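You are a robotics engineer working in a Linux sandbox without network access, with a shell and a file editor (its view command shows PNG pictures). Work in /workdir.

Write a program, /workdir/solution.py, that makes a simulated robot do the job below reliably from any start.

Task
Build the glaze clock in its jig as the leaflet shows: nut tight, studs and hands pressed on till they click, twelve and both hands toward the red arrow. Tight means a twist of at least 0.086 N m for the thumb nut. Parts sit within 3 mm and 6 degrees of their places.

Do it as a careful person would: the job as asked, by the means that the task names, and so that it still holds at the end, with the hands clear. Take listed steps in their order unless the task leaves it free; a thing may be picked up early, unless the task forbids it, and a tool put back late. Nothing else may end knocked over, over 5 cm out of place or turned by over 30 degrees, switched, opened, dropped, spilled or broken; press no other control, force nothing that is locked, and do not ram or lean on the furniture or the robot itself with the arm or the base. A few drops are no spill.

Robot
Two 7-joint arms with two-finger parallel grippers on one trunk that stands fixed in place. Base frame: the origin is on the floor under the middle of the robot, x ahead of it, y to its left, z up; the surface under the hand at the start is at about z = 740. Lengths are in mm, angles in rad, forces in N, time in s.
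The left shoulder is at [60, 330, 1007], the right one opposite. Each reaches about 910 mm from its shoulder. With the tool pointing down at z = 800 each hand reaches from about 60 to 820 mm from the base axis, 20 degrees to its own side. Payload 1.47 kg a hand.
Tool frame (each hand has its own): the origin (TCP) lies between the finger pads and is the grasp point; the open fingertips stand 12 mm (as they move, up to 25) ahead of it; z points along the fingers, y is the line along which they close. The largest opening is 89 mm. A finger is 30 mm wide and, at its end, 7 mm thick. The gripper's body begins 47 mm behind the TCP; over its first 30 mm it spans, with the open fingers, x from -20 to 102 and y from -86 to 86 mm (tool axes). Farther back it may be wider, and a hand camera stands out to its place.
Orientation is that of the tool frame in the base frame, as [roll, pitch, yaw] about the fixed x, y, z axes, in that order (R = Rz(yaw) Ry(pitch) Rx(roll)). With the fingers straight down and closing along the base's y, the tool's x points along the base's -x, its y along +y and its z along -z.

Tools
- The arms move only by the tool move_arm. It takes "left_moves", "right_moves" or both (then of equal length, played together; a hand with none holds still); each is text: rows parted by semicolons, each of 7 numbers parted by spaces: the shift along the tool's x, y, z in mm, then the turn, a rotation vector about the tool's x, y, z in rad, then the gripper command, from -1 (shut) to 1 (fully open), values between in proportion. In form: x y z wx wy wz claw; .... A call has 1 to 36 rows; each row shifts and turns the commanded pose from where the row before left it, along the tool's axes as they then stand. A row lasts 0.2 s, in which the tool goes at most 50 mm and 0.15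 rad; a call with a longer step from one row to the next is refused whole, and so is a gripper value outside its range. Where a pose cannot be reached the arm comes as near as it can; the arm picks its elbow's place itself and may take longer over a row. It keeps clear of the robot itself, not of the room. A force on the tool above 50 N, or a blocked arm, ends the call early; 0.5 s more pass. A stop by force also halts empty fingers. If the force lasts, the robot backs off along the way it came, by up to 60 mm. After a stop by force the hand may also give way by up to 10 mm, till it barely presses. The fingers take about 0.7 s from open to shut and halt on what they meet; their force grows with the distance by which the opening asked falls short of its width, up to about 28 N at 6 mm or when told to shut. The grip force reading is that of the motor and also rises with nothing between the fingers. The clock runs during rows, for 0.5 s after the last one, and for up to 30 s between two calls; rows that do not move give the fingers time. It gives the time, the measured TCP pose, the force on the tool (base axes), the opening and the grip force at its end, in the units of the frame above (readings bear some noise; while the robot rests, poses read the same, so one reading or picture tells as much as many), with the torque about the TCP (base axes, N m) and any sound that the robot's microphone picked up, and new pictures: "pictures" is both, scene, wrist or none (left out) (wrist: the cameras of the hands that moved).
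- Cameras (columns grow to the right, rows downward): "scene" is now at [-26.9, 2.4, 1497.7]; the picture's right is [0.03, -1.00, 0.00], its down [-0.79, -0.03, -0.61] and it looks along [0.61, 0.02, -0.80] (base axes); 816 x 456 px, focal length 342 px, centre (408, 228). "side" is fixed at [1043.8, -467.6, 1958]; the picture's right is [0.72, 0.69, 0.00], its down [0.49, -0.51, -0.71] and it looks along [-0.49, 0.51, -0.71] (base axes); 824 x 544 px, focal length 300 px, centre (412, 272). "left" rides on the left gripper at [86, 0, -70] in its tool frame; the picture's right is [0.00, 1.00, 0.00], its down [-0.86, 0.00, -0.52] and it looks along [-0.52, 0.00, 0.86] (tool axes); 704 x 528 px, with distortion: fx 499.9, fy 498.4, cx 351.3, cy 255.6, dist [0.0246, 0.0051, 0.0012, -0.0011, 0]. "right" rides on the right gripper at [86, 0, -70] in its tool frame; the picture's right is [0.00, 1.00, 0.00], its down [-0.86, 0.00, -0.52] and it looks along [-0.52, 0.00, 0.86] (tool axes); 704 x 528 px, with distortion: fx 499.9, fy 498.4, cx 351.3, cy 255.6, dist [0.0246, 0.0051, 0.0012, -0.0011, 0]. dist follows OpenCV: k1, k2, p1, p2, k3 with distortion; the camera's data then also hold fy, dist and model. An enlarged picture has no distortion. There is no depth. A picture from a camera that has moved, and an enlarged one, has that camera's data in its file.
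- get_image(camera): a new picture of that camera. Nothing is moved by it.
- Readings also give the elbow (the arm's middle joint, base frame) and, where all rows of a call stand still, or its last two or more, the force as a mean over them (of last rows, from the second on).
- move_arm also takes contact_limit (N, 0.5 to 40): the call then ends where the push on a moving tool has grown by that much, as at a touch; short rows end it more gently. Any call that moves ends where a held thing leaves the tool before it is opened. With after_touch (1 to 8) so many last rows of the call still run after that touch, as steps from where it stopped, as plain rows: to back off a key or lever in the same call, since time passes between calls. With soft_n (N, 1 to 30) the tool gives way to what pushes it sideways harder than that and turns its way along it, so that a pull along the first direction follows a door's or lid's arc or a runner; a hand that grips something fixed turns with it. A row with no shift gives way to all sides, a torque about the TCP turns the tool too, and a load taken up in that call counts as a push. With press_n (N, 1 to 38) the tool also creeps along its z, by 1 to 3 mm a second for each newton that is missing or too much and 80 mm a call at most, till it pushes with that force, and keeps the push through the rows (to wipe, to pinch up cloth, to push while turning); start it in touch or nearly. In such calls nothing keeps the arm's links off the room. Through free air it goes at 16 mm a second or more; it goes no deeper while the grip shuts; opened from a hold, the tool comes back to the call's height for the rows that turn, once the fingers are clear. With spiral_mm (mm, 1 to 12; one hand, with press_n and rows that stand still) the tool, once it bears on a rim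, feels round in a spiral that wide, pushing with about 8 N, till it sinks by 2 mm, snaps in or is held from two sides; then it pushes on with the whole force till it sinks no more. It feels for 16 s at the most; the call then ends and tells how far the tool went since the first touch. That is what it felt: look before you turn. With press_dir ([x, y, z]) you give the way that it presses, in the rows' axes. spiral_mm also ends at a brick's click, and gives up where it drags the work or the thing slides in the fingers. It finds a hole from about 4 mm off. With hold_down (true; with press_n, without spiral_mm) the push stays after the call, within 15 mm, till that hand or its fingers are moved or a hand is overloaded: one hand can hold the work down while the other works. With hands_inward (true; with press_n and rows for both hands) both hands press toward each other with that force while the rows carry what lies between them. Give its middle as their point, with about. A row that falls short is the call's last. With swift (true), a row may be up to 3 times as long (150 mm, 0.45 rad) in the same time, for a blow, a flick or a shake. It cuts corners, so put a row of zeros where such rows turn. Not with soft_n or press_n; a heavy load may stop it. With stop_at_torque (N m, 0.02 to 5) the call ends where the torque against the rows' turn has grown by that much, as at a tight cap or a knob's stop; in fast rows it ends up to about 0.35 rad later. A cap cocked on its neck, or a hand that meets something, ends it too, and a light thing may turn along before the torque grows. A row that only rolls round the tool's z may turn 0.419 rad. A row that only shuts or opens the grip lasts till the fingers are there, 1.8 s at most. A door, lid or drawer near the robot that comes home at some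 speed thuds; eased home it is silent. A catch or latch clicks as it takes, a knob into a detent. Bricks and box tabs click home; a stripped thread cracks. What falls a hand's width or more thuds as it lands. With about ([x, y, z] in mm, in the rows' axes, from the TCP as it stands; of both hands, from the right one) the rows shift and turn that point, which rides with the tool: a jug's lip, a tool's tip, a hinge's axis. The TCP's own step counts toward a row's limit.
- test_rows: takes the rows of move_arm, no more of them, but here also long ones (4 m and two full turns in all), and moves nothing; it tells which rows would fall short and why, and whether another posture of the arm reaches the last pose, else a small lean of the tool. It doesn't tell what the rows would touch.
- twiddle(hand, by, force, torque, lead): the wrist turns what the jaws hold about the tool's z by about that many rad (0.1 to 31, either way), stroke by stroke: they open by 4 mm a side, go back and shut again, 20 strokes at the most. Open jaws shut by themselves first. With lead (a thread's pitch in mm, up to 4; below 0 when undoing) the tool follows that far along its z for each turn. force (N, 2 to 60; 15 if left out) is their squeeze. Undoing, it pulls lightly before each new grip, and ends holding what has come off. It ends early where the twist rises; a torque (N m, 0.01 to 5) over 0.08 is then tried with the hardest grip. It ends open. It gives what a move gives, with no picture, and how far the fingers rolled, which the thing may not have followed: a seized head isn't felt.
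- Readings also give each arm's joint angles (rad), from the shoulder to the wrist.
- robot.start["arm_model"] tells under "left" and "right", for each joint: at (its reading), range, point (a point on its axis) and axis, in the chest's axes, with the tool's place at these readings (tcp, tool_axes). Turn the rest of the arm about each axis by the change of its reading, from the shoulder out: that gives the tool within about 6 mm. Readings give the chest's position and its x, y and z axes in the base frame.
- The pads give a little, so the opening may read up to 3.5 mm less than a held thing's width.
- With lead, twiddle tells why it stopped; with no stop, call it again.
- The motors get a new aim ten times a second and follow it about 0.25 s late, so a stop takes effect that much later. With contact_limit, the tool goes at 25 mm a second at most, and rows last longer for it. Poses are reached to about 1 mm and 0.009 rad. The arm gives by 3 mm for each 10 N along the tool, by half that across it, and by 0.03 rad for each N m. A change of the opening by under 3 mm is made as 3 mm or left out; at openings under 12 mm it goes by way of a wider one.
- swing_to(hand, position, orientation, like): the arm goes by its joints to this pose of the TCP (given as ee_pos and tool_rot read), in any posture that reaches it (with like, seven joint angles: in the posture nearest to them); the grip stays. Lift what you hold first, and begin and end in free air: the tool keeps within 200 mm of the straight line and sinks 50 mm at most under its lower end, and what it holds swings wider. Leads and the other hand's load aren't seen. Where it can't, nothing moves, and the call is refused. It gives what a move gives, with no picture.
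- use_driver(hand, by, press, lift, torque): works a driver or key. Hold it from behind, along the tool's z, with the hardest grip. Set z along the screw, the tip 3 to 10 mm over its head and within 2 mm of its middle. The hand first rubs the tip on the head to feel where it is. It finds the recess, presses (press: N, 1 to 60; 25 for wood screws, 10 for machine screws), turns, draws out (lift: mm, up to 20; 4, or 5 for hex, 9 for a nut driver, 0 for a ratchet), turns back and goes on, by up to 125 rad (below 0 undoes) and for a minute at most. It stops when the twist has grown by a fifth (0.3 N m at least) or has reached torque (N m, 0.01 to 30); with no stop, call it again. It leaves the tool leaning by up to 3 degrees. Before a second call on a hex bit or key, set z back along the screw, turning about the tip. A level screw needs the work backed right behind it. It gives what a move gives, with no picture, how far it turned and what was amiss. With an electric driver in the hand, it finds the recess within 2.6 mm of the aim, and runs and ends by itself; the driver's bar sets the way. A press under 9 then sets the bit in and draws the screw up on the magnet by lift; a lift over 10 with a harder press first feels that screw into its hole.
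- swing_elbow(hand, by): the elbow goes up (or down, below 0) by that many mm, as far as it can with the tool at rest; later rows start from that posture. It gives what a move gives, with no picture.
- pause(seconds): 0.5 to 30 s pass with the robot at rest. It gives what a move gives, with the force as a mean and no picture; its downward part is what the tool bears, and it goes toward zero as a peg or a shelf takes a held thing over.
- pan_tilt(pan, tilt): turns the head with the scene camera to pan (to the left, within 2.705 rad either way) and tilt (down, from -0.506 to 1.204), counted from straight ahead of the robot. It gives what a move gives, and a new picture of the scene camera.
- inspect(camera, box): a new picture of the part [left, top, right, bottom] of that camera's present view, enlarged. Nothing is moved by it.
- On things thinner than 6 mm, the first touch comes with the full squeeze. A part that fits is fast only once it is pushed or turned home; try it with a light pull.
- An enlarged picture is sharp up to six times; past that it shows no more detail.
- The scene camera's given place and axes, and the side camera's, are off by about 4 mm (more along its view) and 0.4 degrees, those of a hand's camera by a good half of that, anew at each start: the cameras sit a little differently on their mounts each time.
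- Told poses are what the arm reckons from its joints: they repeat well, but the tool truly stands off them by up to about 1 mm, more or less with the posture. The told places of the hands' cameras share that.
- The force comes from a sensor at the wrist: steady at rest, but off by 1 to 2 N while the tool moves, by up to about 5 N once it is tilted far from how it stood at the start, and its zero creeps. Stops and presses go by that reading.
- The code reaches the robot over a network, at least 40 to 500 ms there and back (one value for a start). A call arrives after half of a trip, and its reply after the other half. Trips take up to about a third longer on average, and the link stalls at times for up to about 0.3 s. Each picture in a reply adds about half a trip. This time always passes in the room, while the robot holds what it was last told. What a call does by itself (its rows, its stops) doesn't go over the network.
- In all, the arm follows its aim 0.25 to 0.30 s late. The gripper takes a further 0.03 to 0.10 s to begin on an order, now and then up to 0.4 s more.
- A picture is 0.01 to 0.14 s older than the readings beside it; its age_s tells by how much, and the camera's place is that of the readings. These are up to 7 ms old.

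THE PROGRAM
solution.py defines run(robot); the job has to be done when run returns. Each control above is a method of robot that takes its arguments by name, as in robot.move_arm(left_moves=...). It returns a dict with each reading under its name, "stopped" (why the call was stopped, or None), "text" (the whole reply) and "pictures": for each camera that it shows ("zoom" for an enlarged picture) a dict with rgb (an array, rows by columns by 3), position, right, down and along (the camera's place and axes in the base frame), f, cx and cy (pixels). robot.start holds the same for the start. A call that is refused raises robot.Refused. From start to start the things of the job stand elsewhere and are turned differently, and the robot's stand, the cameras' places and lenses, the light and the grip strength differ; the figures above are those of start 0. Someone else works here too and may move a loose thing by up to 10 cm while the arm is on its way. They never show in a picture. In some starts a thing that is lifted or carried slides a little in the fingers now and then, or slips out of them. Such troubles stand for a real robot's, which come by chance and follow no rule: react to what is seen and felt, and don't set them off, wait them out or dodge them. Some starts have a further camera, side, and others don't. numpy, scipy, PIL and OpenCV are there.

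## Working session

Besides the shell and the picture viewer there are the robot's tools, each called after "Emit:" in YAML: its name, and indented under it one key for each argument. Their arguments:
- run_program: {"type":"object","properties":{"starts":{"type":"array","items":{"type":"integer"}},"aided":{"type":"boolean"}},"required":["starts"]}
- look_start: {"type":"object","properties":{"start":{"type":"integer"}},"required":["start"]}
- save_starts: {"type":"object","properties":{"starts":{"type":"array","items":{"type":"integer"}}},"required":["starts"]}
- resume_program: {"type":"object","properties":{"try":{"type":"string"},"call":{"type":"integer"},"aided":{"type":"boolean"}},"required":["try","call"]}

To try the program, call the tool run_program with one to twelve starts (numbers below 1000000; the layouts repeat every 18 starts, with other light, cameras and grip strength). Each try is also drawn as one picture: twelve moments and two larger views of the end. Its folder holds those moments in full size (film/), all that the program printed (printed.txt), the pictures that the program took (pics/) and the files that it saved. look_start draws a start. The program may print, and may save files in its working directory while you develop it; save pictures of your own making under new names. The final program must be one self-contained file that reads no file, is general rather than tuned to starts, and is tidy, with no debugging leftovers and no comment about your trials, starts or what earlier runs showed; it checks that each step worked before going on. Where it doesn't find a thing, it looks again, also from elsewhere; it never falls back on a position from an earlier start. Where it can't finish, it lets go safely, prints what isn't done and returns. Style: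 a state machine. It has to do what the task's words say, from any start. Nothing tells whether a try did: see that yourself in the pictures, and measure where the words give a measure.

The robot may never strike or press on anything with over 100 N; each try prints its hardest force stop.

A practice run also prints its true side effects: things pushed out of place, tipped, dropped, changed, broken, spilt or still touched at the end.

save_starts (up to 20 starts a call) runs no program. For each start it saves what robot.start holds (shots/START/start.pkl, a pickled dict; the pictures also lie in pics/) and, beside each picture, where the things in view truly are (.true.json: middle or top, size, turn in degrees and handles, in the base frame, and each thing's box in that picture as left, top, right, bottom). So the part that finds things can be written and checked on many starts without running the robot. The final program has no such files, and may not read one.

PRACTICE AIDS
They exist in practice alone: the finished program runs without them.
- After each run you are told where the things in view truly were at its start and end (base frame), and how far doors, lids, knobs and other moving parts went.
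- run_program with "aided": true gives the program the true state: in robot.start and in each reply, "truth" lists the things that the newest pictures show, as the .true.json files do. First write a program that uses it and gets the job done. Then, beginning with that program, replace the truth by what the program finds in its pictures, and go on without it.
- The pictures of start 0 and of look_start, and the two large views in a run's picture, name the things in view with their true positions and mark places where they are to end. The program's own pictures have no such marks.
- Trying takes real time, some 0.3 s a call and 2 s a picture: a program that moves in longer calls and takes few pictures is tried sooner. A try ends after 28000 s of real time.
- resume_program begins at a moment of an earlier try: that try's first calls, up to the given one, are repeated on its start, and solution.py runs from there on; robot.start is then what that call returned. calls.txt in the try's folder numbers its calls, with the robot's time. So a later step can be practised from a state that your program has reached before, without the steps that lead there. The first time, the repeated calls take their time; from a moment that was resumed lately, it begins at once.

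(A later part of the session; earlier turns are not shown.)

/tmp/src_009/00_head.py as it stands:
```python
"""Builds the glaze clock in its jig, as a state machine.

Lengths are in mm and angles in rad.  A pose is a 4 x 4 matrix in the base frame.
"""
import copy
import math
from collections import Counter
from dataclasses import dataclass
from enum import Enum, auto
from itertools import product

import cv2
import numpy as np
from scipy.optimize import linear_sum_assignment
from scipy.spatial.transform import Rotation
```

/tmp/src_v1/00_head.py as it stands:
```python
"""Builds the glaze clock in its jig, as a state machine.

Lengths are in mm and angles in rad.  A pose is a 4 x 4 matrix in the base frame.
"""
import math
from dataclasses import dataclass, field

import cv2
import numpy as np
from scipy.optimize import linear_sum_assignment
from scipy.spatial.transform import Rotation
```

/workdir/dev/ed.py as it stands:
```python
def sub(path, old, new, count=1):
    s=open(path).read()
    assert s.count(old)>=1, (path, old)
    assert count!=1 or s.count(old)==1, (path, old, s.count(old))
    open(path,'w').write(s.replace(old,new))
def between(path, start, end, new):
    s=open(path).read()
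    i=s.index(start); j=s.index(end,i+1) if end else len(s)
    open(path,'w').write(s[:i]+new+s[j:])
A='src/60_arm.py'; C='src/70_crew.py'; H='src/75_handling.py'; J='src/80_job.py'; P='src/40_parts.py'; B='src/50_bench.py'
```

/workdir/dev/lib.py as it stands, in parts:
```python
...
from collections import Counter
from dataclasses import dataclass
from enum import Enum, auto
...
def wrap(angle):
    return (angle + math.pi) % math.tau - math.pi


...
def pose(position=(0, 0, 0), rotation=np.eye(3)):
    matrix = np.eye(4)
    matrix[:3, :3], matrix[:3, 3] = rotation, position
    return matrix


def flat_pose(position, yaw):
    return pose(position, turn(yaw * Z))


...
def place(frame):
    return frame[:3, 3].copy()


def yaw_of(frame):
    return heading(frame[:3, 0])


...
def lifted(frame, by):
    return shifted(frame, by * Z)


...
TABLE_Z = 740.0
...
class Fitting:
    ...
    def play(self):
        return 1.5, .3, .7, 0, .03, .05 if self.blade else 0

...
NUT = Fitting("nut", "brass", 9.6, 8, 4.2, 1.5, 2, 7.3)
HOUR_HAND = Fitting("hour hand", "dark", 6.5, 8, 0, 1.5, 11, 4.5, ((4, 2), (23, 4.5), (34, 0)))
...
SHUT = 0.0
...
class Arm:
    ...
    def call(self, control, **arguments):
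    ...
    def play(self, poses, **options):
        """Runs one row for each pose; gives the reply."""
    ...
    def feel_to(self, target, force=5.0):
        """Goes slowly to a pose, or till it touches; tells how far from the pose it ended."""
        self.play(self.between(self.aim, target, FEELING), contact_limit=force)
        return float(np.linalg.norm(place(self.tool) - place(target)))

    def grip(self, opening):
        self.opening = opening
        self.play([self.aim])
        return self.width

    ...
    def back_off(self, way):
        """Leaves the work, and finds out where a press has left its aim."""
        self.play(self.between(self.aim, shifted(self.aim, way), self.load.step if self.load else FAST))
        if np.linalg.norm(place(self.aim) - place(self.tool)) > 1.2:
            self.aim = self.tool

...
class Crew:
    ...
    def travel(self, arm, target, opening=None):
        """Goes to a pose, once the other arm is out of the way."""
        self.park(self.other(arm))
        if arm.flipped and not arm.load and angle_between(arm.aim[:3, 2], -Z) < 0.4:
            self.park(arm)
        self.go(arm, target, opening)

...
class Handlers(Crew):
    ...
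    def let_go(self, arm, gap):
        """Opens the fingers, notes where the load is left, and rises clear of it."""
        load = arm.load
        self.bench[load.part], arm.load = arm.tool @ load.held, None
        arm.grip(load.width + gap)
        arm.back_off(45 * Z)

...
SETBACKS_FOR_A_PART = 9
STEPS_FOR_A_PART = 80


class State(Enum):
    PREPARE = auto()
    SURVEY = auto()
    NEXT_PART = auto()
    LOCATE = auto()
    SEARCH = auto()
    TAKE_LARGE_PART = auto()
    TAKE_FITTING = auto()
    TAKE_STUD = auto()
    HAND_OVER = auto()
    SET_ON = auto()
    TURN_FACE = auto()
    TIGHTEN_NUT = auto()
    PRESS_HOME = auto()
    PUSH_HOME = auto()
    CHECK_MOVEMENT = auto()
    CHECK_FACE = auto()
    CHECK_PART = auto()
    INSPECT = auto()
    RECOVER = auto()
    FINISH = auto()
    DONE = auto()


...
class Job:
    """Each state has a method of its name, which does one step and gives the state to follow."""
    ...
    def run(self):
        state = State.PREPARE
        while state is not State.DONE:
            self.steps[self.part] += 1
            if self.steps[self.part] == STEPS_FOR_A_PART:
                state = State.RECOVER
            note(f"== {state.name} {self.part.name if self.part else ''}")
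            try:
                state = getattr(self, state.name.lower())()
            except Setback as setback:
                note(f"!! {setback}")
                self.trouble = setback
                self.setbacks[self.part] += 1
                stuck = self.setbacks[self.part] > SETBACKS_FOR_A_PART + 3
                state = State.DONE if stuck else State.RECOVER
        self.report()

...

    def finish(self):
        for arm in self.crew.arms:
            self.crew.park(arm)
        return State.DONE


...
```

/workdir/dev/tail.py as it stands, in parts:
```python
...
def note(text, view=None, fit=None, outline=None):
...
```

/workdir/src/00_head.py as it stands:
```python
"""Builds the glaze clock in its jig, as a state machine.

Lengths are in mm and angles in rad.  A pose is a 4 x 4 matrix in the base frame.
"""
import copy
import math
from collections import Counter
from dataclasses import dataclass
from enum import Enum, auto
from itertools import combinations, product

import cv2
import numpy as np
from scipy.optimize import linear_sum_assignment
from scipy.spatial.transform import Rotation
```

```bash
cd /workdir && python - <<'EOF'
import sys; sys.path.insert(0,'dev')
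from ed import *
sub(J, '''STEPS_FOR_A_PART = 80

''', '''STEPS_FOR_A_PART = 80
TROUBLES = (Setback, ArithmeticError, LookupError, ValueError, cv2.error)   # or a useless picture

''')
sub(J, '''    RECOVER = auto()
''', '''    RECOVER = auto()
    PUT_DOWN = auto()
''')
sub(J, '''            except Setback as setback:
                note(f"!! {setback}")
                self.trouble = setback
                self.setbacks[self.part] += 1
                stuck = self.setbacks[self.part] > SETBACKS_FOR_A_PART + 3
                state = State.DONE if stuck else State.RECOVER
''', '''            except TROUBLES as trouble:
                note(f"!! {trouble}" + ("" if isinstance(trouble, Setback) else traceback.format_exc()))
                self.trouble = trouble
                self.setbacks[self.part] += 1
                stuck = self.setbacks[self.part] > SETBACKS_FOR_A_PART + 3
                state = State.PUT_DOWN if stuck else State.RECOVER
''')
sub(J, '''    def finish(self):
''', '''    def put_down(self):
        """The last resort: what a hand still holds is felt straight down, and left there."""
        for arm in self.crew.arms:
            with suppress(*TROUBLES):
                arm.aim = arm.tool
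                if arm.load:
                    arm.feel_to(lifted(arm.aim, TABLE_Z - arm.aim[2, 3]), 3)
                    self.crew.let_go(arm, 12)
        return State.DONE

    def finish(self):
''')
sub('src/00_head.py', 'from dataclasses', 'from contextlib import suppress\nfrom dataclasses')
EOF
cat > build.sh <<'EOF'
#!/bin/bash
# ./build.sh [dev files] -> dev/lib.py and a logging solution.py; ./build.sh final -> the plain solution.py
cd /workdir; cat src/[0-9]*.py > dev/lib.py
if [ "$1" = final ]; then grep -v '^ *note(' dev/lib.py > solution.py
else cat dev/lib.py dev/tail.py "$@" > solution.py; fi
python -m py_compile solution.py
EOF
cat > dev/x_nut.py <<'EOF'

_next = Job.next_part
def _next_with_check(self):
    state = _next(self)
    if self.part is HOUR_HAND and not getattr(self, "checked", False):
        self.checked = True
        p = self.placed[NUT]; arm = p.arm
        tool = pose(place(p.stance), p.stance[:3, :3])
        self.crew.travel(arm, lifted(tool, 35), 2 * NUT.radius + 10)
        arm.feel_to(tool)
        arm.grip(SHUT)
        key = arm.side + "_wrist_torque"
        r = arm.call("pause", seconds=1); t0 = np.array(r[key]); y0 = yaw_of(arm.tool)
        out = []
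        for k in range(8):
            r = arm.play([arm.aim @ flat_pose((0, 0, 0), 0.006)] * 3)
            out.append((round(wrap(y0 - yaw_of(arm.tool)), 3), round(float(r[key][2] - t0[2]), 3)))
            if abs(out[-1][1]) > 0.1: break
        note(f"NUTCHECK {out}")
        arm.grip(2 * NUT.radius + 10)
        arm.back_off(45 * Z)
    return state
Job.next_part = _next_with_check
EOF
./build.sh final && grep -c "note" solution.py; grep -n "note" solution.py; ./build.sh dev/x_nut.py
```

```text
1
2003:        """Opens the fingers, notes where the load is left, and rises clear of it."""
```

Emit:
run_program:
  starts: [57,58,59,60,61,63,64,65,66,67,68,69]

```text
start 57: the program ran to its end; ended at 1151 s after 646 calls; force stops 0; side effects: none; picture: runs/016_start57/film.png
truly, at the start (base frame, mm): clock movement middle [395.0, 215.0, 765.0], turned 12.0 degrees; clock face middle [582.0, 185.0, 750.0], turned -99.0 degrees; brass washer middle [475.0, -176.0, 759.0], turned -90.0 degrees; thumb nut middle [475.0, -222.0, 762.0], turned -90.0 degrees; hour stud middle [617.0, -452.0, 748.0], turned 44.0 degrees; hour stud middle [350.0, -374.0, 748.0], turned 147.0 degrees; hour stud middle [563.0, -379.0, 748.0], turned 60.0 degrees; hour stud middle [697.0, -3.0, 748.0], turned 139.0 degrees; hour stud middle [555.0, -208.0, 748.0], turned -145.0 degrees; hour stud middle [660.0, -429.0, 748.0], turned -28.0 degrees; hour stud middle [417.0, -364.0, 748.0], turned -26.0 degrees; hour stud middle [385.0, -179.0, 748.0], turned 17.0 degrees; hour stud middle [433.0, -124.0, 748.0], turned 137.0 degrees; hour stud middle [488.0, -110.0, 748.0], turned 24.0 degrees; hour stud middle [722.0, -252.0, 748.0], turned 106.0 degrees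; hour stud middle [372.0, -106.0, 748.0], turned -29.0 degrees
truly, at the end (base frame, mm): clock movement middle [574.0, 0.0, 777.0], turned -91.0 degrees; clock face middle [565.0, 0.0, 778.0], turned -92.0 degrees; brass washer middle [565.0, 0.0, 775.0], turned -82.0 degrees; thumb nut middle [565.0, 0.0, 780.0], turned -81.0 degrees; hour stud middle [626.0, -2.0, 779.0], turned 78.0 degrees; hour stud middle [617.0, -33.0, 779.0], turned 68.0 degrees; hour stud middle [594.0, -54.0, 779.0], turned 17.0 degrees; hour stud middle [563.0, -61.0, 779.0], turned -8.0 degrees; hour stud middle [533.0, -52.0, 779.0], turned -131.0 degrees; hour stud middle [512.0, -29.0, 779.0], turned 111.0 degrees; hour stud middle [504.0, 2.0, 779.0], turned 76.0 degrees; hour stud middle [514.0, 32.0, 779.0], turned 30.0 degrees; hour stud middle [537.0, 54.0, 779.0], turned 22.0 degrees; hour stud middle [568.0, 61.0, 779.0], turned -11.0 degrees; hour stud middle [598.0, 51.0, 779.0], turned 121.0 degrees; hour stud middle [619.0, 28.0, 779.0], turned 103.0 degrees
The clock is built.

start 58: the program ran to its end; ended at 1520 s after 829 calls; force stops 0; side effects: none; picture: runs/016_start58/film.png
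truly, at the start (base frame, mm): clock movement middle [503.0, 33.0, 765.0], turned 4.0 degrees; clock face middle [591.0, 429.0, 750.0], turned -152.0 degrees; brass washer middle [561.0, -94.0, 759.0], turned -90.0 degrees; thumb nut middle [561.0, -140.0, 762.0], turned -90.0 degrees; hour stud middle [445.0, -109.0, 748.0], turned -112.0 degrees; hour stud middle [672.0, -340.0, 748.0], turned 45.0 degrees; hour stud middle [606.0, -278.0, 748.0], turned 110.0 degrees; hour stud middle [794.0, 45.0, 748.0], turned -123.0 degrees; hour stud middle [494.0, -59.0, 748.0], turned -63.0 degrees; hour stud middle [664.0, -87.0, 750.0], turned 163.0 degrees; hour stud middle [625.0, -3.0, 748.0], turned 58.0 degrees; hour stud middle [768.0, -54.0, 748.0], turned -152.0 degrees; hour stud middle [602.0, 227.0, 748.0], turned 162.0 degrees; hour stud middle [785.0, -172.0, 748.0], turned -155.0 degrees; hour stud middle [818.0, -217.0, 748.0], turned 91.0 degrees; hour stud middle [708.0, -2.0, 748.0], turned 11.0 degrees
truly, at the end (base frame, mm): clock movement middle [675.0, 100.0, 777.0], turned -90.0 degrees; clock face middle [666.0, 101.0, 778.0], turned -92.0 degrees; brass washer middle [665.0, 101.0, 775.0], turned -71.0 degrees; thumb nut middle [666.0, 100.0, 780.0], turned -95.0 degrees; hour stud middle [727.0, 99.0, 779.0], turned 79.0 degrees; hour stud middle [718.0, 69.0, 779.0], turned 50.0 degrees; hour stud middle [695.0, 47.0, 779.0], turned 15.0 degrees; hour stud middle [664.0, 40.0, 779.0], turned 130.0 degrees; hour stud middle [634.0, 49.0, 779.0], turned 152.0 degrees; hour stud middle [612.0, 72.0, 779.0], turned 38.0 degrees; hour stud middle [605.0, 103.0, 779.0], turned -65.0 degrees; hour stud middle [614.0, 133.0, 779.0], turned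 45.0 degrees; hour stud middle [637.0, 155.0, 779.0], turned 15.0 degrees; hour stud middle [668.0, 162.0, 779.0], turned 22.0 degrees; hour stud middle [698.0, 153.0, 779.0], turned 134.0 degrees; hour stud middle [720.0, 130.0, 779.0], turned -52.0 degrees
The clock is built.

start 59: the program ran to its end; ended at 1287 s after 717 calls; force stops 0; side effects: none; picture: runs/016_start59/film.png
truly, at the start (base frame, mm): clock movement middle [450.0, -47.0, 765.0], turned -120.0 degrees; clock face middle [613.0, 150.0, 750.0], turned -175.0 degrees; brass washer middle [525.0, -226.0, 759.0], turned -90.0 degrees; thumb nut middle [525.0, -272.0, 762.0], turned -90.0 degrees; hour stud middle [622.0, -454.0, 748.0], turned -109.0 degrees; hour stud middle [606.0, -281.0, 748.0], turned 82.0 degrees; hour stud middle [447.0, -99.0, 748.0], turned 64.0 degrees; hour stud middle [459.0, -319.0, 748.0], turned -26.0 degrees; hour stud middle [737.0, -66.0, 748.0], turned 175.0 degrees; hour stud middle [551.0, -418.0, 748.0], turned 97.0 degrees; hour stud middle [614.0, -149.0, 748.0], turned 154.0 degrees; hour stud middle [467.0, -204.0, 748.0], turned 31.0 degrees; hour stud middle [437.0, 40.0, 748.0], turned 162.0 degrees; hour stud middle [450.0, -232.0, 748.0], turned 99.0 degrees; hour stud middle [725.0, -178.0, 748.0], turned -158.0 degrees; hour stud middle [454.0, -263.0, 748.0], turned -23.0 degrees
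truly, at the end (base frame, mm): clock movement middle [624.0, -51.0, 777.0], turned -91.0 degrees; clock face middle [615.0, -50.0, 778.0], turned -94.0 degrees; brass washer middle [615.0, -50.0, 775.0], turned -79.0 degrees; thumb nut middle [615.0, -50.0, 780.0], turned -85.0 degrees; hour stud middle [676.0, -54.0, 779.0], turned -103.0 degrees; hour stud middle [666.0, -84.0, 779.0], turned 53.0 degrees; hour stud middle [642.0, -105.0, 779.0], turned -143.0 degrees; hour stud middle [611.0, -111.0, 779.0], turned 7.0 degrees; hour stud middle [581.0, -101.0, 779.0], turned -85.0 degrees; hour stud middle [560.0, -77.0, 779.0], turned -70.0 degrees; hour stud middle [554.0, -47.0, 779.0], turned 63.0 degrees; hour stud middle [564.0, -17.0, 779.0], turned -167.0 degrees; hour stud middle [588.0, 4.0, 779.0], turned 37.0 degrees; hour stud middle [619.0, 10.0, 779.0], turned -11.0 degrees; hour stud middle [649.0, 0.0, 779.0], turned -42.0 degrees; hour stud middle [670.0, -23.0, 779.0], turned 74.0 degrees
The clock is built.

start 60: the program ran to its end; ended at 1220 s after 668 calls; force stops 0; side effects: none; picture: runs/016_start60/film.png
truly, at the start (base frame, mm): clock movement middle [301.0, 191.0, 765.0], turned 142.0 degrees; clock face middle [453.0, 262.0, 750.0], turned -178.0 degrees; brass washer middle [389.0, -135.0, 759.0], turned -88.0 degrees; thumb nut middle [390.0, -181.0, 762.0], turned -88.0 degrees; hour stud middle [282.0, 53.0, 748.0], turned 162.0 degrees; hour stud middle [246.0, -99.0, 748.0], turned 82.0 degrees; hour stud middle [344.0, -199.0, 748.0], turned -45.0 degrees; hour stud middle [624.0, 43.0, 748.0], turned -53.0 degrees; hour stud middle [358.0, -125.0, 748.0], turned 46.0 degrees; hour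 stud middle [305.0, -25.0, 748.0], turned 41.0 degrees; hour stud middle [560.0, -396.0, 748.0], turned 14.0 degrees; hour stud middle [533.0, -333.0, 748.0], turned -90.0 degrees; hour stud middle [328.0, 67.0, 749.0], turned 163.0 degrees; hour stud middle [441.0, -371.0, 748.0], turned -167.0 degrees; hour stud middle [572.0, -43.0, 748.0], turned -67.0 degrees; hour stud middle [403.0, -82.0, 748.0], turned -31.0 degrees
truly, at the end (base frame, mm): clock movement middle [474.0, 50.0, 777.0], turned -91.0 degrees; clock face middle [466.0, 49.0, 778.0], turned -92.0 degrees; brass washer middle [466.0, 50.0, 775.0], turned -58.0 degrees; thumb nut middle [465.0, 50.0, 780.0], turned -88.0 degrees; hour stud middle [527.0, 48.0, 779.0], turned 96.0 degrees; hour stud middle [518.0, 17.0, 779.0], turned 63.0 degrees; hour stud middle [495.0, -4.0, 779.0], turned 35.0 degrees; hour stud middle [464.0, -11.0, 779.0], turned 4.0 degrees; hour stud middle [434.0, -2.0, 779.0], turned -37.0 degrees; hour stud middle [412.0, 21.0, 779.0], turned 116.0 degrees; hour stud middle [405.0, 51.0, 779.0], turned 77.0 degrees; hour stud middle [414.0, 81.0, 779.0], turned 43.0 degrees; hour stud middle [437.0, 103.0, 779.0], turned 77.0 degrees; hour stud middle [468.0, 110.0, 779.0], turned 11.0 degrees; hour stud middle [498.0, 101.0, 779.0], turned 168.0 degrees; hour stud middle [519.0, 78.0, 779.0], turned 95.0 degrees
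The clock is built.

start 61: the program ran to its end; ended at 1397 s after 789 calls; force stops 0; side effects: none; picture: runs/016_start61/film.png
truly, at the start (base frame, mm): clock movement middle [419.0, 205.0, 765.0], turned -30.0 degrees; clock face middle [569.0, 314.0, 750.0], turned -2.0 degrees; brass washer middle [398.0, -156.0, 759.0], turned -90.0 degrees; thumb nut middle [398.0, -202.0, 762.0], turned -90.0 degrees; hour stud middle [366.0, 9.0, 748.0], turned 10.0 degrees; hour stud middle [592.0, -35.0, 750.0], turned 97.0 degrees; hour stud middle [353.0, -320.0, 748.0], turned 20.0 degrees; hour stud middle [462.0, -55.0, 748.0], turned -137.0 degrees; hour stud middle [383.0, 119.0, 748.0], turned 171.0 degrees; hour stud middle [348.0, -93.0, 748.0], turned -71.0 degrees; hour stud middle [646.0, -364.0, 748.0], turned -36.0 degrees; hour stud middle [649.0, -59.0, 748.0], turned -6.0 degrees; hour stud middle [311.0, 143.0, 748.0], turned 97.0 degrees; hour stud middle [349.0, -216.0, 748.0], turned 41.0 degrees; hour stud middle [421.0, -35.0, 749.0], turned -115.0 degrees; hour stud middle [410.0, -120.0, 748.0], turned 140.0 degrees
truly, at the end (base frame, mm): clock movement middle [524.0, 50.0, 777.0], turned -91.0 degrees; clock face middle [514.0, 50.0, 778.0], turned -93.0 degrees; brass washer middle [515.0, 50.0, 775.0], turned -80.0 degrees; thumb nut middle [515.0, 50.0, 780.0], turned -111.0 degrees; hour stud middle [575.0, 47.0, 779.0], turned 78.0 degrees; hour stud middle [566.0, 17.0, 779.0], turned 38.0 degrees; hour stud middle [542.0, -5.0, 779.0], turned 18.0 degrees; hour stud middle [512.0, -11.0, 779.0], turned -15.0 degrees; hour stud middle [481.0, -2.0, 779.0], turned -47.0 degrees; hour stud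 middle [460.0, 22.0, 779.0], turned 103.0 degrees; hour stud middle [454.0, 53.0, 779.0], turned 98.0 degrees; hour stud middle [463.0, 83.0, 779.0], turned 67.0 degrees; hour stud middle [487.0, 104.0, 779.0], turned 39.0 degrees; hour stud middle [517.0, 110.0, 779.0], turned -9.0 degrees; hour stud middle [547.0, 101.0, 779.0], turned -10.0 degrees; hour stud middle [569.0, 77.0, 779.0], turned 165.0 degrees
The clock is built.

start 63: the program ran to its end; ended at 1316 s after 688 calls; force stops 0; side effects: none; picture: runs/016_start63/film.png
truly, at the start (base frame, mm): clock movement middle [410.0, 145.0, 765.0], turned 11.0 degrees; clock face middle [512.0, 356.0, 750.0], turned 131.0 degrees; brass washer middle [469.0, -135.0, 759.0], turned -93.0 degrees; thumb nut middle [467.0, -181.0, 762.0], turned -93.0 degrees; hour stud middle [394.0, -3.0, 748.0], turned 177.0 degrees; hour stud middle [696.0, 155.0, 748.0], turned 110.0 degrees; hour stud middle [384.0, -232.0, 748.0], turned 78.0 degrees; hour stud middle [375.0, -134.0, 748.0], turned -49.0 degrees; hour stud middle [591.0, -45.0, 748.0], turned 168.0 degrees; hour stud middle [484.0, -328.0, 748.0], turned -16.0 degrees; hour stud middle [393.0, -54.0, 748.0], turned -60.0 degrees; hour stud middle [397.0, -359.0, 748.0], turned -101.0 degrees; hour stud middle [597.0, -383.0, 748.0], turned 26.0 degrees; hour stud middle [713.0, -197.0, 748.0], turned -56.0 degrees; hour stud middle [665.0, -48.0, 748.0], turned -123.0 degrees; hour stud middle [466.0, -39.0, 748.0], turned 15.0 degrees
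truly, at the end (base frame, mm): clock movement middle [574.0, 50.0, 777.0], turned -91.0 degrees; clock face middle [565.0, 50.0, 778.0], turned -92.0 degrees; brass washer middle [565.0, 51.0, 775.0], turned -63.0 degrees; thumb nut middle [565.0, 50.0, 780.0], turned -86.0 degrees; hour stud middle [626.0, 48.0, 779.0], turned 82.0 degrees; hour stud middle [617.0, 18.0, 779.0], turned 48.0 degrees; hour stud middle [594.0, -4.0, 779.0], turned 38.0 degrees; hour stud middle [563.0, -11.0, 779.0], turned -10.0 degrees; hour stud middle [533.0, -1.0, 779.0], turned 108.0 degrees; hour stud middle [511.0, 22.0, 779.0], turned 126.0 degrees; hour stud middle [504.0, 53.0, 779.0], turned 98.0 degrees; hour stud middle [514.0, 83.0, 779.0], turned 52.0 degrees; hour stud middle [537.0, 104.0, 779.0], turned 23.0 degrees; hour stud middle [568.0, 111.0, 779.0], turned 43.0 degrees; hour stud middle [598.0, 102.0, 779.0], turned 137.0 degrees; hour stud middle [619.0, 79.0, 779.0], turned -163.0 degrees
The clock is built.

start 64: the program ran to its end; ended at 722 s after 376 calls; force stops 0; side effects: none; picture: runs/016_start64/film.png
truly, at the start (base frame, mm): clock movement middle [397.0, 52.0, 765.0], turned 63.0 degrees; clock face middle [538.0, 371.0, 750.0], turned 33.0 degrees; brass washer middle [420.0, -118.0, 759.0], turned -87.0 degrees; thumb nut middle [422.0, -164.0, 762.0], turned -87.0 degrees; hour stud middle [651.0, 137.0, 750.0], turned -119.0 degrees; hour stud middle [687.0, 35.0, 748.0], turned -20.0 degrees; hour stud middle [718.0, -153.0, 748.0], turned 86.0 degrees; hour stud middle [696.0, -28.0, 748.0], turned -36.0 degrees; hour stud middle [430.0, 165.0, 748.0], turned 147.0 degrees; hour stud middle [700.0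, 22.0, 748.0], turned 153.0 degrees; hour stud middle [705.0, -119.0, 748.0], turned 16.0 degrees; hour stud middle [533.0, -76.0, 748.0], turned -4.0 degrees; hour stud middle [512.0, 152.0, 748.0], turned -31.0 degrees; hour stud middle [507.0, -346.0, 748.0], turned -61.0 degrees; hour stud middle [570.0, -341.0, 748.0], turned -155.0 degrees; hour stud middle [476.0, -315.0, 748.0], turned -95.0 degrees
truly, at the end (base frame, mm): clock movement middle [574.0, 50.0, 777.0], turned -89.0 degrees; clock face middle [565.0, 51.0, 778.0], turned -89.0 degrees; brass washer middle [565.0, 50.0, 775.0], turned -81.0 degrees; thumb nut middle [565.0, 50.0, 780.0], turned -90.0 degrees; hour stud middle [626.0, 52.0, 779.0], turned -62.0 degrees; hour stud middle [619.0, 21.0, 779.0], turned -161.0 degrees; hour stud middle [445.0, -358.0, 748.0], turned 47.0 degrees; hour stud middle [696.0, -28.0, 748.0], turned -36.0 degrees; hour stud middle [430.0, 165.0, 748.0], turned 147.0 degrees; hour stud middle [395.0, 28.0, 748.0], turned 81.0 degrees; hour stud middle [705.0, -119.0, 748.0], turned 16.0 degrees; hour stud middle [533.0, -76.0, 748.0], turned -4.0 degrees; hour stud middle [491.0, 185.0, 748.0], turned 10.0 degrees; hour stud middle [507.0, -346.0, 748.0], turned -61.0 degrees; hour stud middle [570.0, -341.0, 748.0], turned -155.0 degrees; hour stud middle [476.0, -315.0, 748.0], turned -95.0 degrees
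Not fitted: yellow stud, green stud, teal stud, blue stud, purple stud, pink stud, white stud, tan stud, brown stud, black stud, hour hand, minute hand; the left arm fell short of its goal.

start 65: the program ran to its end; ended at 221 s after 170 calls; force stops 0; side effects: none; picture: runs/016_start65/film.png
truly, at the start (base frame, mm): clock movement middle [339.0, 83.0, 765.0], turned 180.0 degrees; clock face middle [467.0, 293.0, 750.0], turned 97.0 degrees; brass washer middle [425.0, -126.0, 759.0], turned -90.0 degrees; thumb nut middle [425.0, -172.0, 762.0], turned -90.0 degrees; hour stud middle [493.0, -34.0, 750.0], turned -116.0 degrees; hour stud middle [532.0, -396.0, 748.0], turned -94.0 degrees; hour stud middle [373.0, -72.0, 748.0], turned 19.0 degrees; hour stud middle [323.0, -175.0, 748.0], turned -64.0 degrees; hour stud middle [384.0, -31.0, 748.0], turned -26.0 degrees; hour stud middle [563.0, -71.0, 748.0], turned -31.0 degrees; hour stud middle [634.0, -363.0, 748.0], turned -28.0 degrees; hour stud middle [435.0, -36.0, 750.0], turned 68.0 degrees; hour stud middle [480.0, -376.0, 748.0], turned 166.0 degrees; hour stud middle [393.0, 89.0, 748.0], turned 171.0 degrees; hour stud middle [497.0, -332.0, 748.0], turned 150.0 degrees; hour stud middle [399.0, -310.0, 748.0], turned -167.0 degrees
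truly, at the end (base frame, mm): clock movement middle [523.0, 49.0, 777.0], turned -90.0 degrees; clock face middle [467.0, 293.0, 750.0], turned 97.0 degrees; hour stud middle [357.0, 31.0, 748.0], turned -37.0 degrees; hour stud middle [532.0, -396.0, 748.0], turned -94.0 degrees; hour stud middle [373.0, -72.0, 748.0], turned 19.0 degrees; hour stud middle [323.0, -175.0, 748.0], turned -64.0 degrees; hour stud middle [384.0, -31.0, 748.0], turned -26.0 degrees; hour stud middle [355.0, 151.0, 748.0], turned -94.0 degrees; hour stud middle [634.0, -363.0, 748.0], turned -28.0 degrees; hour stud middle [356.0, 215.0, 748.0], turned -165.0 degrees; hour stud middle [393.0, 89.0, 748.0], turned 171.0 degrees; hour stud middle [497.0, -332.0, 748.0], turned 150.0 degrees; hour stud middle [399.0, -310.0, 748.0], turned -167.0 degrees; minute hand middle [447.0, -264.0, 764.0], turned -90.0 degrees; leaflet middle [720.0, 326.0, 873.0], turned -102.0 degrees
Not fitted: face, washer, nut, red stud, orange stud, yellow stud, green stud, teal stud, blue stud, purple stud, pink stud, white stud, tan stud, brown stud, black stud, hour hand, minute hand; the right arm fell short of its goal.

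start 66: the program ran to its end; ended at 1481 s after 747 calls; force stops 0; side effects: none; picture: runs/016_start66/film.png
truly, at the start (base frame, mm): clock movement middle [508.0, 25.0, 765.0], turned -153.0 degrees; clock face middle [629.0, 391.0, 750.0], turned 20.0 degrees; brass washer middle [526.0, -156.0, 759.0], turned -84.0 degrees; thumb nut middle [531.0, -202.0, 762.0], turned -84.0 degrees; hour stud middle [684.0, -67.0, 748.0], turned -10.0 degrees; hour stud middle [447.0, -207.0, 748.0], turned -62.0 degrees; hour stud middle [562.0, -53.0, 748.0], turned 13.0 degrees; hour stud middle [594.0, -98.0, 748.0], turned -19.0 degrees; hour stud middle [695.0, 148.0, 748.0], turned -19.0 degrees; hour stud middle [689.0, -381.0, 748.0], turned -17.0 degrees; hour stud middle [560.0, -109.0, 750.0], turned -76.0 degrees; hour stud middle [806.0, -213.0, 748.0], turned 35.0 degrees; hour stud middle [578.0, 226.0, 748.0], turned 5.0 degrees; hour stud middle [651.0, -71.0, 748.0], turned 4.0 degrees; hour stud middle [783.0, 58.0, 748.0], turned 13.0 degrees; hour stud middle [794.0, -35.0, 748.0], turned -98.0 degrees
truly, at the end (base frame, mm): clock movement middle [674.0, 49.0, 777.0], turned -90.0 degrees; clock face middle [664.0, 48.0, 778.0], turned -92.0 degrees; brass washer middle [665.0, 49.0, 775.0], turned -77.0 degrees; thumb nut middle [665.0, 49.0, 780.0], turned -89.0 degrees; hour stud middle [725.0, 46.0, 779.0], turned 81.0 degrees; hour stud middle [716.0, 16.0, 779.0], turned 49.0 degrees; hour stud middle [693.0, -6.0, 779.0], turned -126.0 degrees; hour stud middle [662.0, -13.0, 779.0], turned -9.0 degrees; hour stud middle [632.0, -3.0, 779.0], turned -39.0 degrees; hour stud middle [610.0, 20.0, 779.0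], turned 122.0 degrees; hour stud middle [603.0, 51.0, 779.0], turned 80.0 degrees; hour stud middle [613.0, 81.0, 779.0], turned 27.0 degrees; hour stud middle [636.0, 102.0, 779.0], turned 38.0 degrees; hour stud middle [667.0, 109.0, 779.0], turned 12.0 degrees; hour stud middle [697.0, 100.0, 779.0], turned 123.0 degrees; hour stud middle [718.0, 77.0, 779.0], turned -175.0 degrees
The clock is built.

start 67: the program ran to its end; ended at 1233 s after 727 calls; force stops 0; side effects: none; picture: runs/016_start67/film.png
truly, at the start (base frame, mm): clock movement middle [416.0, 33.0, 765.0], turned -95.0 degrees; clock face middle [509.0, 330.0, 750.0], turned -6.0 degrees; brass washer middle [475.0, -76.0, 759.0], turned -90.0 degrees; thumb nut middle [475.0, -122.0, 762.0], turned -90.0 degrees; hour stud middle [685.0, -134.0, 748.0], turned 156.0 degrees; hour stud middle [415.0, -58.0, 748.0], turned -157.0 degrees; hour stud middle [496.0, -305.0, 748.0], turned 55.0 degrees; hour stud middle [407.0, 85.0, 748.0], turned 121.0 degrees; hour stud middle [529.0, -351.0, 748.0], turned -167.0 degrees; hour stud middle [617.0, -321.0, 748.0], turned -23.0 degrees; hour stud middle [476.0, 3.0, 748.0], turned -116.0 degrees; hour stud middle [578.0, -356.0, 748.0], turned 95.0 degrees; hour stud middle [684.0, 104.0, 750.0], turned 125.0 degrees; hour stud middle [402.0, -69.0, 748.0], turned -164.0 degrees; hour stud middle [387.0, -41.0, 750.0], turned -9.0 degrees; hour stud middle [686.0, 2.0, 748.0], turned 79.0 degrees
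truly, at the end (base frame, mm): clock movement middle [574.0, 100.0, 777.0], turned -91.0 degrees; clock face middle [565.0, 101.0, 778.0], turned -92.0 degrees; brass washer middle [565.0, 100.0, 775.0], turned -84.0 degrees; thumb nut middle [565.0, 100.0, 780.0], turned -92.0 degrees; hour stud middle [626.0, 99.0, 779.0], turned 83.0 degrees; hour stud middle [617.0, 68.0, 779.0], turned 115.0 degrees; hour stud middle [594.0, 47.0, 779.0], turned 18.0 degrees; hour stud middle [563.0, 40.0, 779.0], turned 5.0 degrees; hour stud middle [533.0, 49.0, 779.0], turned -26.0 degrees; hour stud middle [511.0, 72.0, 779.0], turned 110.0 degrees; hour stud middle [504.0, 103.0, 779.0], turned 153.0 degrees; hour stud middle [513.0, 133.0, 779.0], turned 68.0 degrees; hour stud middle [537.0, 155.0, 779.0], turned -91.0 degrees; hour stud middle [567.0, 162.0, 779.0], turned -4.0 degrees; hour stud middle [597.0, 152.0, 779.0], turned -12.0 degrees; hour stud middle [619.0, 129.0, 779.0], turned 110.0 degrees
The clock is built.

start 68: the program ran to its end; ended at 1279 s after 726 calls; force stops 0; side effects: none; picture: runs/016_start68/film.png
truly, at the start (base frame, mm): clock movement middle [452.0, 277.0, 765.0], turned 172.0 degrees; clock face middle [663.0, 502.0, 750.0], turned -179.0 degrees; brass washer middle [525.0, 24.0, 759.0], turned -90.0 degrees; thumb nut middle [525.0, -22.0, 762.0], turned -90.0 degrees; hour stud middle [752.0, 230.0, 748.0], turned 136.0 degrees; hour stud middle [502.0, 281.0, 748.0], turned -90.0 degrees; hour stud middle [460.0, -158.0, 748.0], turned 42.0 degrees; hour stud middle [537.0, 61.0, 748.0], turned -34.0 degrees; hour stud middle [638.0, -222.0, 751.0], turned 87.0 degrees; hour stud middle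 [761.0, -78.0, 748.0], turned 66.0 degrees; hour stud middle [644.0, -191.0, 748.0], turned -84.0 degrees; hour stud middle [773.0, -120.0, 749.0], turned -36.0 degrees; hour stud middle [455.0, 167.0, 748.0], turned 81.0 degrees; hour stud middle [404.0, 18.0, 748.0], turned 7.0 degrees; hour stud middle [773.0, 45.0, 748.0], turned 75.0 degrees; hour stud middle [704.0, -167.0, 748.0], turned 118.0 degrees
truly, at the end (base frame, mm): clock movement middle [624.0, 201.0, 777.0], turned -90.0 degrees; clock face middle [615.0, 200.0, 778.0], turned -90.0 degrees; brass washer middle [615.0, 200.0, 775.0], turned -91.0 degrees; thumb nut middle [615.0, 201.0, 780.0], turned -81.0 degrees; hour stud middle [676.0, 200.0, 779.0], turned 78.0 degrees; hour stud middle [668.0, 169.0, 779.0], turned 52.0 degrees; hour stud middle [645.0, 147.0, 779.0], turned 38.0 degrees; hour stud middle [615.0, 139.0, 779.0], turned -13.0 degrees; hour stud middle [584.0, 147.0, 779.0], turned 85.0 degrees; hour stud middle [562.0, 170.0, 779.0], turned 110.0 degrees; hour stud middle [554.0, 200.0, 779.0], turned 157.0 degrees; hour stud middle [563.0, 231.0, 779.0], turned 67.0 degrees; hour stud middle [585.0, 253.0, 779.0], turned 36.0 degrees; hour stud middle [616.0, 261.0, 779.0], turned 22.0 degrees; hour stud middle [646.0, 253.0, 779.0], turned 140.0 degrees; hour stud middle [668.0, 230.0, 779.0], turned 127.0 degrees
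The clock is built.

start 69: the program ran to its end; ended at 1397 s after 795 calls; force stops 0; side effects: none; picture: runs/016_start69/film.png
truly, at the start (base frame, mm): clock movement middle [509.0, 153.0, 765.0], turned 96.0 degrees; clock face middle [572.0, 396.0, 750.0], turned -174.0 degrees; brass washer middle [512.0, -114.0, 759.0], turned -85.0 degrees; thumb nut middle [517.0, -160.0, 762.0], turned -85.0 degrees; hour stud middle [756.0, -282.0, 748.0], turned 128.0 degrees; hour stud middle [489.0, 62.0, 748.0], turned -100.0 degrees; hour stud middle [444.0, -79.0, 748.0], turned 9.0 degrees; hour stud middle [533.0, -310.0, 748.0], turned 43.0 degrees; hour stud middle [447.0, -269.0, 748.0], turned -173.0 degrees; hour stud middle [409.0, -184.0, 748.0], turned 131.0 degrees; hour stud middle [642.0, -397.0, 748.0], turned -26.0 degrees; hour stud middle [605.0, -35.0, 748.0], turned -54.0 degrees; hour stud middle [639.0, 142.0, 748.0], turned -133.0 degrees; hour stud middle [652.0, -70.0, 748.0], turned -115.0 degrees; hour stud middle [763.0, -194.0, 748.0], turned -97.0 degrees; hour stud middle [718.0, -79.0, 748.0], turned 151.0 degrees
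truly, at the end (base frame, mm): clock movement middle [625.0, 50.0, 777.0], turned -90.0 degrees; clock face middle [617.0, 50.0, 778.0], turned -91.0 degrees; brass washer middle [616.0, 50.0, 775.0], turned -80.0 degrees; thumb nut middle [616.0, 50.0, 780.0], turned -84.0 degrees; hour stud middle [677.0, 49.0, 779.0], turned 85.0 degrees; hour stud middle [669.0, 18.0, 779.0], turned -77.0 degrees; hour stud middle [646.0, -4.0, 779.0], turned 124.0 degrees; hour stud middle [615.0, -11.0, 779.0], turned 13.0 degrees; hour stud middle [585.0, -3.0, 779.0], turned -18.0 degrees; hour stud middle [563.0, 20.0, 779.0], turned 130.0 degrees; hour stud middle [556.0, 51.0, 779.0], turned 78.0 degrees; hour stud middle [564.0, 81.0, 779.0], turned 65.0 degrees; hour stud middle [587.0, 103.0, 779.0], turned 41.0 degrees; hour stud middle [618.0, 111.0, 779.0], turned 30.0 degrees; hour stud middle [648.0, 102.0, 779.0], turned 153.0 degrees; hour stud middle [670.0, 79.0, 779.0], turned 133.0 degrees
The clock is built.
```

```bash
cd /workdir && python dev/sum.py 016 16 | cut -c1-170; grep -h NUTCHECK runs/016_*/log.txt
```

```text
016_start57 t=1150.5 shifts=4 rubs=4 faceyaw=[-0.0]..[-0.034] hands=['[-0.034, -0.002, -0.002]']
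016_start58 t=1520.2 shifts=9 rubs=9 faceyaw=[0.001]..[-0.028] hands=['[-0.028, 0.007, -0.004]']
  L650 t813.0 SET_ON blue stud: the blue stud has turned too far in the fingers
  L657 t816.1 SET_ON blue stud: the blue stud has turned too far in the fingers
  L674 t841.5 SEARCH blue stud
016_start59 t=1287.1 shifts=9 rubs=0 faceyaw=[-0.005]..[-0.067] hands=['[-0.067, -0.003, 0.0]']
016_start60 t=1219.4 shifts=7 rubs=0 faceyaw=[0.001]..[-0.029] hands=['[-0.029, 0.005, -0.001]']
016_start61 t=1396.8 shifts=9 rubs=5 faceyaw=[-0.005]..[-0.048] hands=['[-0.048, -0.002, -0.008]']
  L307 t404.9 SEARCH orange stud
  L787 t912.6 TAKE_STUD pink stud: the fingers met something beside the pink stud
  L1112 t1254.7 PRESS_HOME black stud: heard: pop
  L1127 t1258.8 PUSH_HOME red stud
  L1151 t1274.1 PUSH_HOME brown stud
  L1173 t1284.7 PUSH_HOME black stud
016_start63 t=1316.4 shifts=7 rubs=5 faceyaw=[0.001]..[-0.039] hands=['[-0.039, -0.003, 0.0]']
016_start64 t=722.3 shifts=7 rubs=1 faceyaw=[-0.003]..[0.017] hands=[]
  L459 t628.0 TAKE_STUD yellow stud: the left arm fell short of its goal
  L469 t635.4 RECOVER yellow stud: the left arm fell short of its goal
  L479 t642.6 RECOVER yellow stud: the left arm fell short of its goal
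  L489 t649.8 RECOVER yellow stud: the left arm fell short of its goal
  L499 t657.0 RECOVER yellow stud: the left arm fell short of its goal
  L509 t664.4 RECOVER yellow stud: the left arm fell short of its goal
  L519 t671.6 RECOVER yellow stud: the left arm fell short of its goal
  L529 t679.0 RECOVER yellow stud: the left arm fell short of its goal
  L539 t686.4 RECOVER yellow stud: the left arm fell short of its goal
  L549 t693.6 RECOVER yellow stud: the left arm fell short of its goal
  L559 t700.8 RECOVER yellow stud: the left arm fell short of its goal
  L569 t708.0 RECOVER yellow stud: the left arm fell short of its goal
  L579 t715.2 RECOVER yellow stud: the left arm fell short of its goal
016_start65 t=221.0 shifts=3 rubs=0 faceyaw=[]..[] hands=[]
  L158 t127.8 TAKE_STUD pink stud: the right arm fell short of its goal
  L168 t135.3 RECOVER pink stud: the right arm fell short of its goal
  L178 t144.2 RECOVER pink stud: the right arm fell short of its goal
  L188 t151.7 RECOVER pink stud: the right arm fell short of its goal
  L197 t157.8 RECOVER pink stud: the right arm fell short of its goal
  L206 t163.9 RECOVER pink stud: the right arm fell short of its goal
  L215 t170.1 RECOVER pink stud: the right arm fell short of its goal
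  L224 t176.2 RECOVER pink stud: the right arm fell short of its goal
  L233 t182.3 RECOVER pink stud: the right arm fell short of its goal
  L242 t188.6 RECOVER pink stud: the right arm fell short of its goal
  L251 t194.8 RECOVER pink stud: the right arm fell short of its goal
  L260 t200.9 RECOVER pink stud: the right arm fell short of its goal
  L269 t207.1 RECOVER pink stud: the right arm fell short of its goal
  L273 t220.1 PUT_DOWN pink stud: heard: thud
016_start66 t=1480.7 shifts=9 rubs=1 faceyaw=[0.004]..[-0.035] hands=['[-0.035, -0.003, -0.003]']
016_start67 t=1232.6 shifts=6 rubs=9 faceyaw=[-0.003]..[-0.04] hands=['[-0.04, -0.011, -0.006]']
  L133 t96.8 TAKE_LARGE_PART face: the face is no longer where it was
  L1018 t1096.2 PRESS_HOME black stud: heard: pop
  L1033 t1100.0 PUSH_HOME red stud
  L1057 t1113.2 PUSH_HOME brown stud
  L1079 t1123.6 PUSH_HOME black stud
016_start68 t=1279.3 shifts=9 rubs=3 faceyaw=[0.004]..[-0.008] hands=['[-0.008, 0.008, -0.003]']
  L356 t474.2 TAKE_STUD yellow stud: the yellow stud is no longer where it was
016_start69 t=1396.7 shifts=11 rubs=7 faceyaw=[0.002]..[-0.015] hands=['[-0.015, 0.017, -0.003]']
  L444 t575.8 TAKE_STUD yellow stud: the yellow stud is no longer where it was
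  L453 t580.4 SEARCH yellow stud
  L1099 t1249.5 PRESS_HOME black stud: heard: pop
  L1114 t1254.9 PUSH_HOME red stud
  L1138 t1270.7 PUSH_HOME brown stud
  L1162 t1282.3 PUSH_HOME black stud
NUTCHECK [(0.0, 0.0), (0.007, 0.04), (0.015, 0.02), (0.015, 0.01), (0.024, 0.02), (0.031, 0.02), (0.04, 0.03), (0.04, 0.02)]
NUTCHECK [(0.0, 0.0), (0.007, 0.03), (0.016, 0.03), (0.025, 0.02), (0.025, 0.0), (0.033, 0.02), (0.041, 0.02), (0.049, 0.03)]
NUTCHECK [(0.0, 0.0), (0.01, 0.01), (0.01, 0.01), (0.017, 0.06), (0.024, 0.06), (0.026, 0.05), (0.033, 0.07), (0.041, 0.07)]
NUTCHECK [(0.006, 0.03), (0.008, 0.01), (0.017, 0.02), (0.024, 0.03), (0.024, 0.01), (0.033, 0.03), (0.041, 0.03), (0.049, 0.02)]
NUTCHECK [(0.0, 0.01), (0.009, 0.01), (0.009, 0.0), (0.016, 0.02), (0.024, 0.02), (0.033, 0.03), (0.033, 0.0), (0.042, 0.02)]
NUTCHECK [(0.0, -0.01), (0.009, 0.04), (0.016, 0.03), (0.023, 0.04), (0.025, 0.02), (0.032, 0.05), (0.04, 0.03), (0.047, 0.05)]
NUTCHECK [(0.007, 0.0), (0.009, 0.0), (0.017, 0.0), (0.024, 0.07), (0.024, 0.06), (0.037, 0.05), (0.037, 0.05), (0.044, 0.08)]
NUTCHECK [(0.0, 0.01), (0.008, 0.03), (0.017, 0.0), (0.017, 0.0), (0.026, 0.01), (0.035, 0.02), (0.035, 0.02), (0.043, 0.02)]
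NUTCHECK [(0.0, 0.01), (0.01, 0.0), (0.01, 0.0), (0.021, 0.01), (0.028, 0.08), (0.028, 0.07), (0.035, 0.08), (0.044, 0.06)]
NUTCHECK [(0.009, 0.02), (0.016, 0.02), (0.023, 0.04), (0.025, 0.01), (0.032, 0.03), (0.04, 0.03), (0.04, 0.01), (0.049, 0.03)]
```

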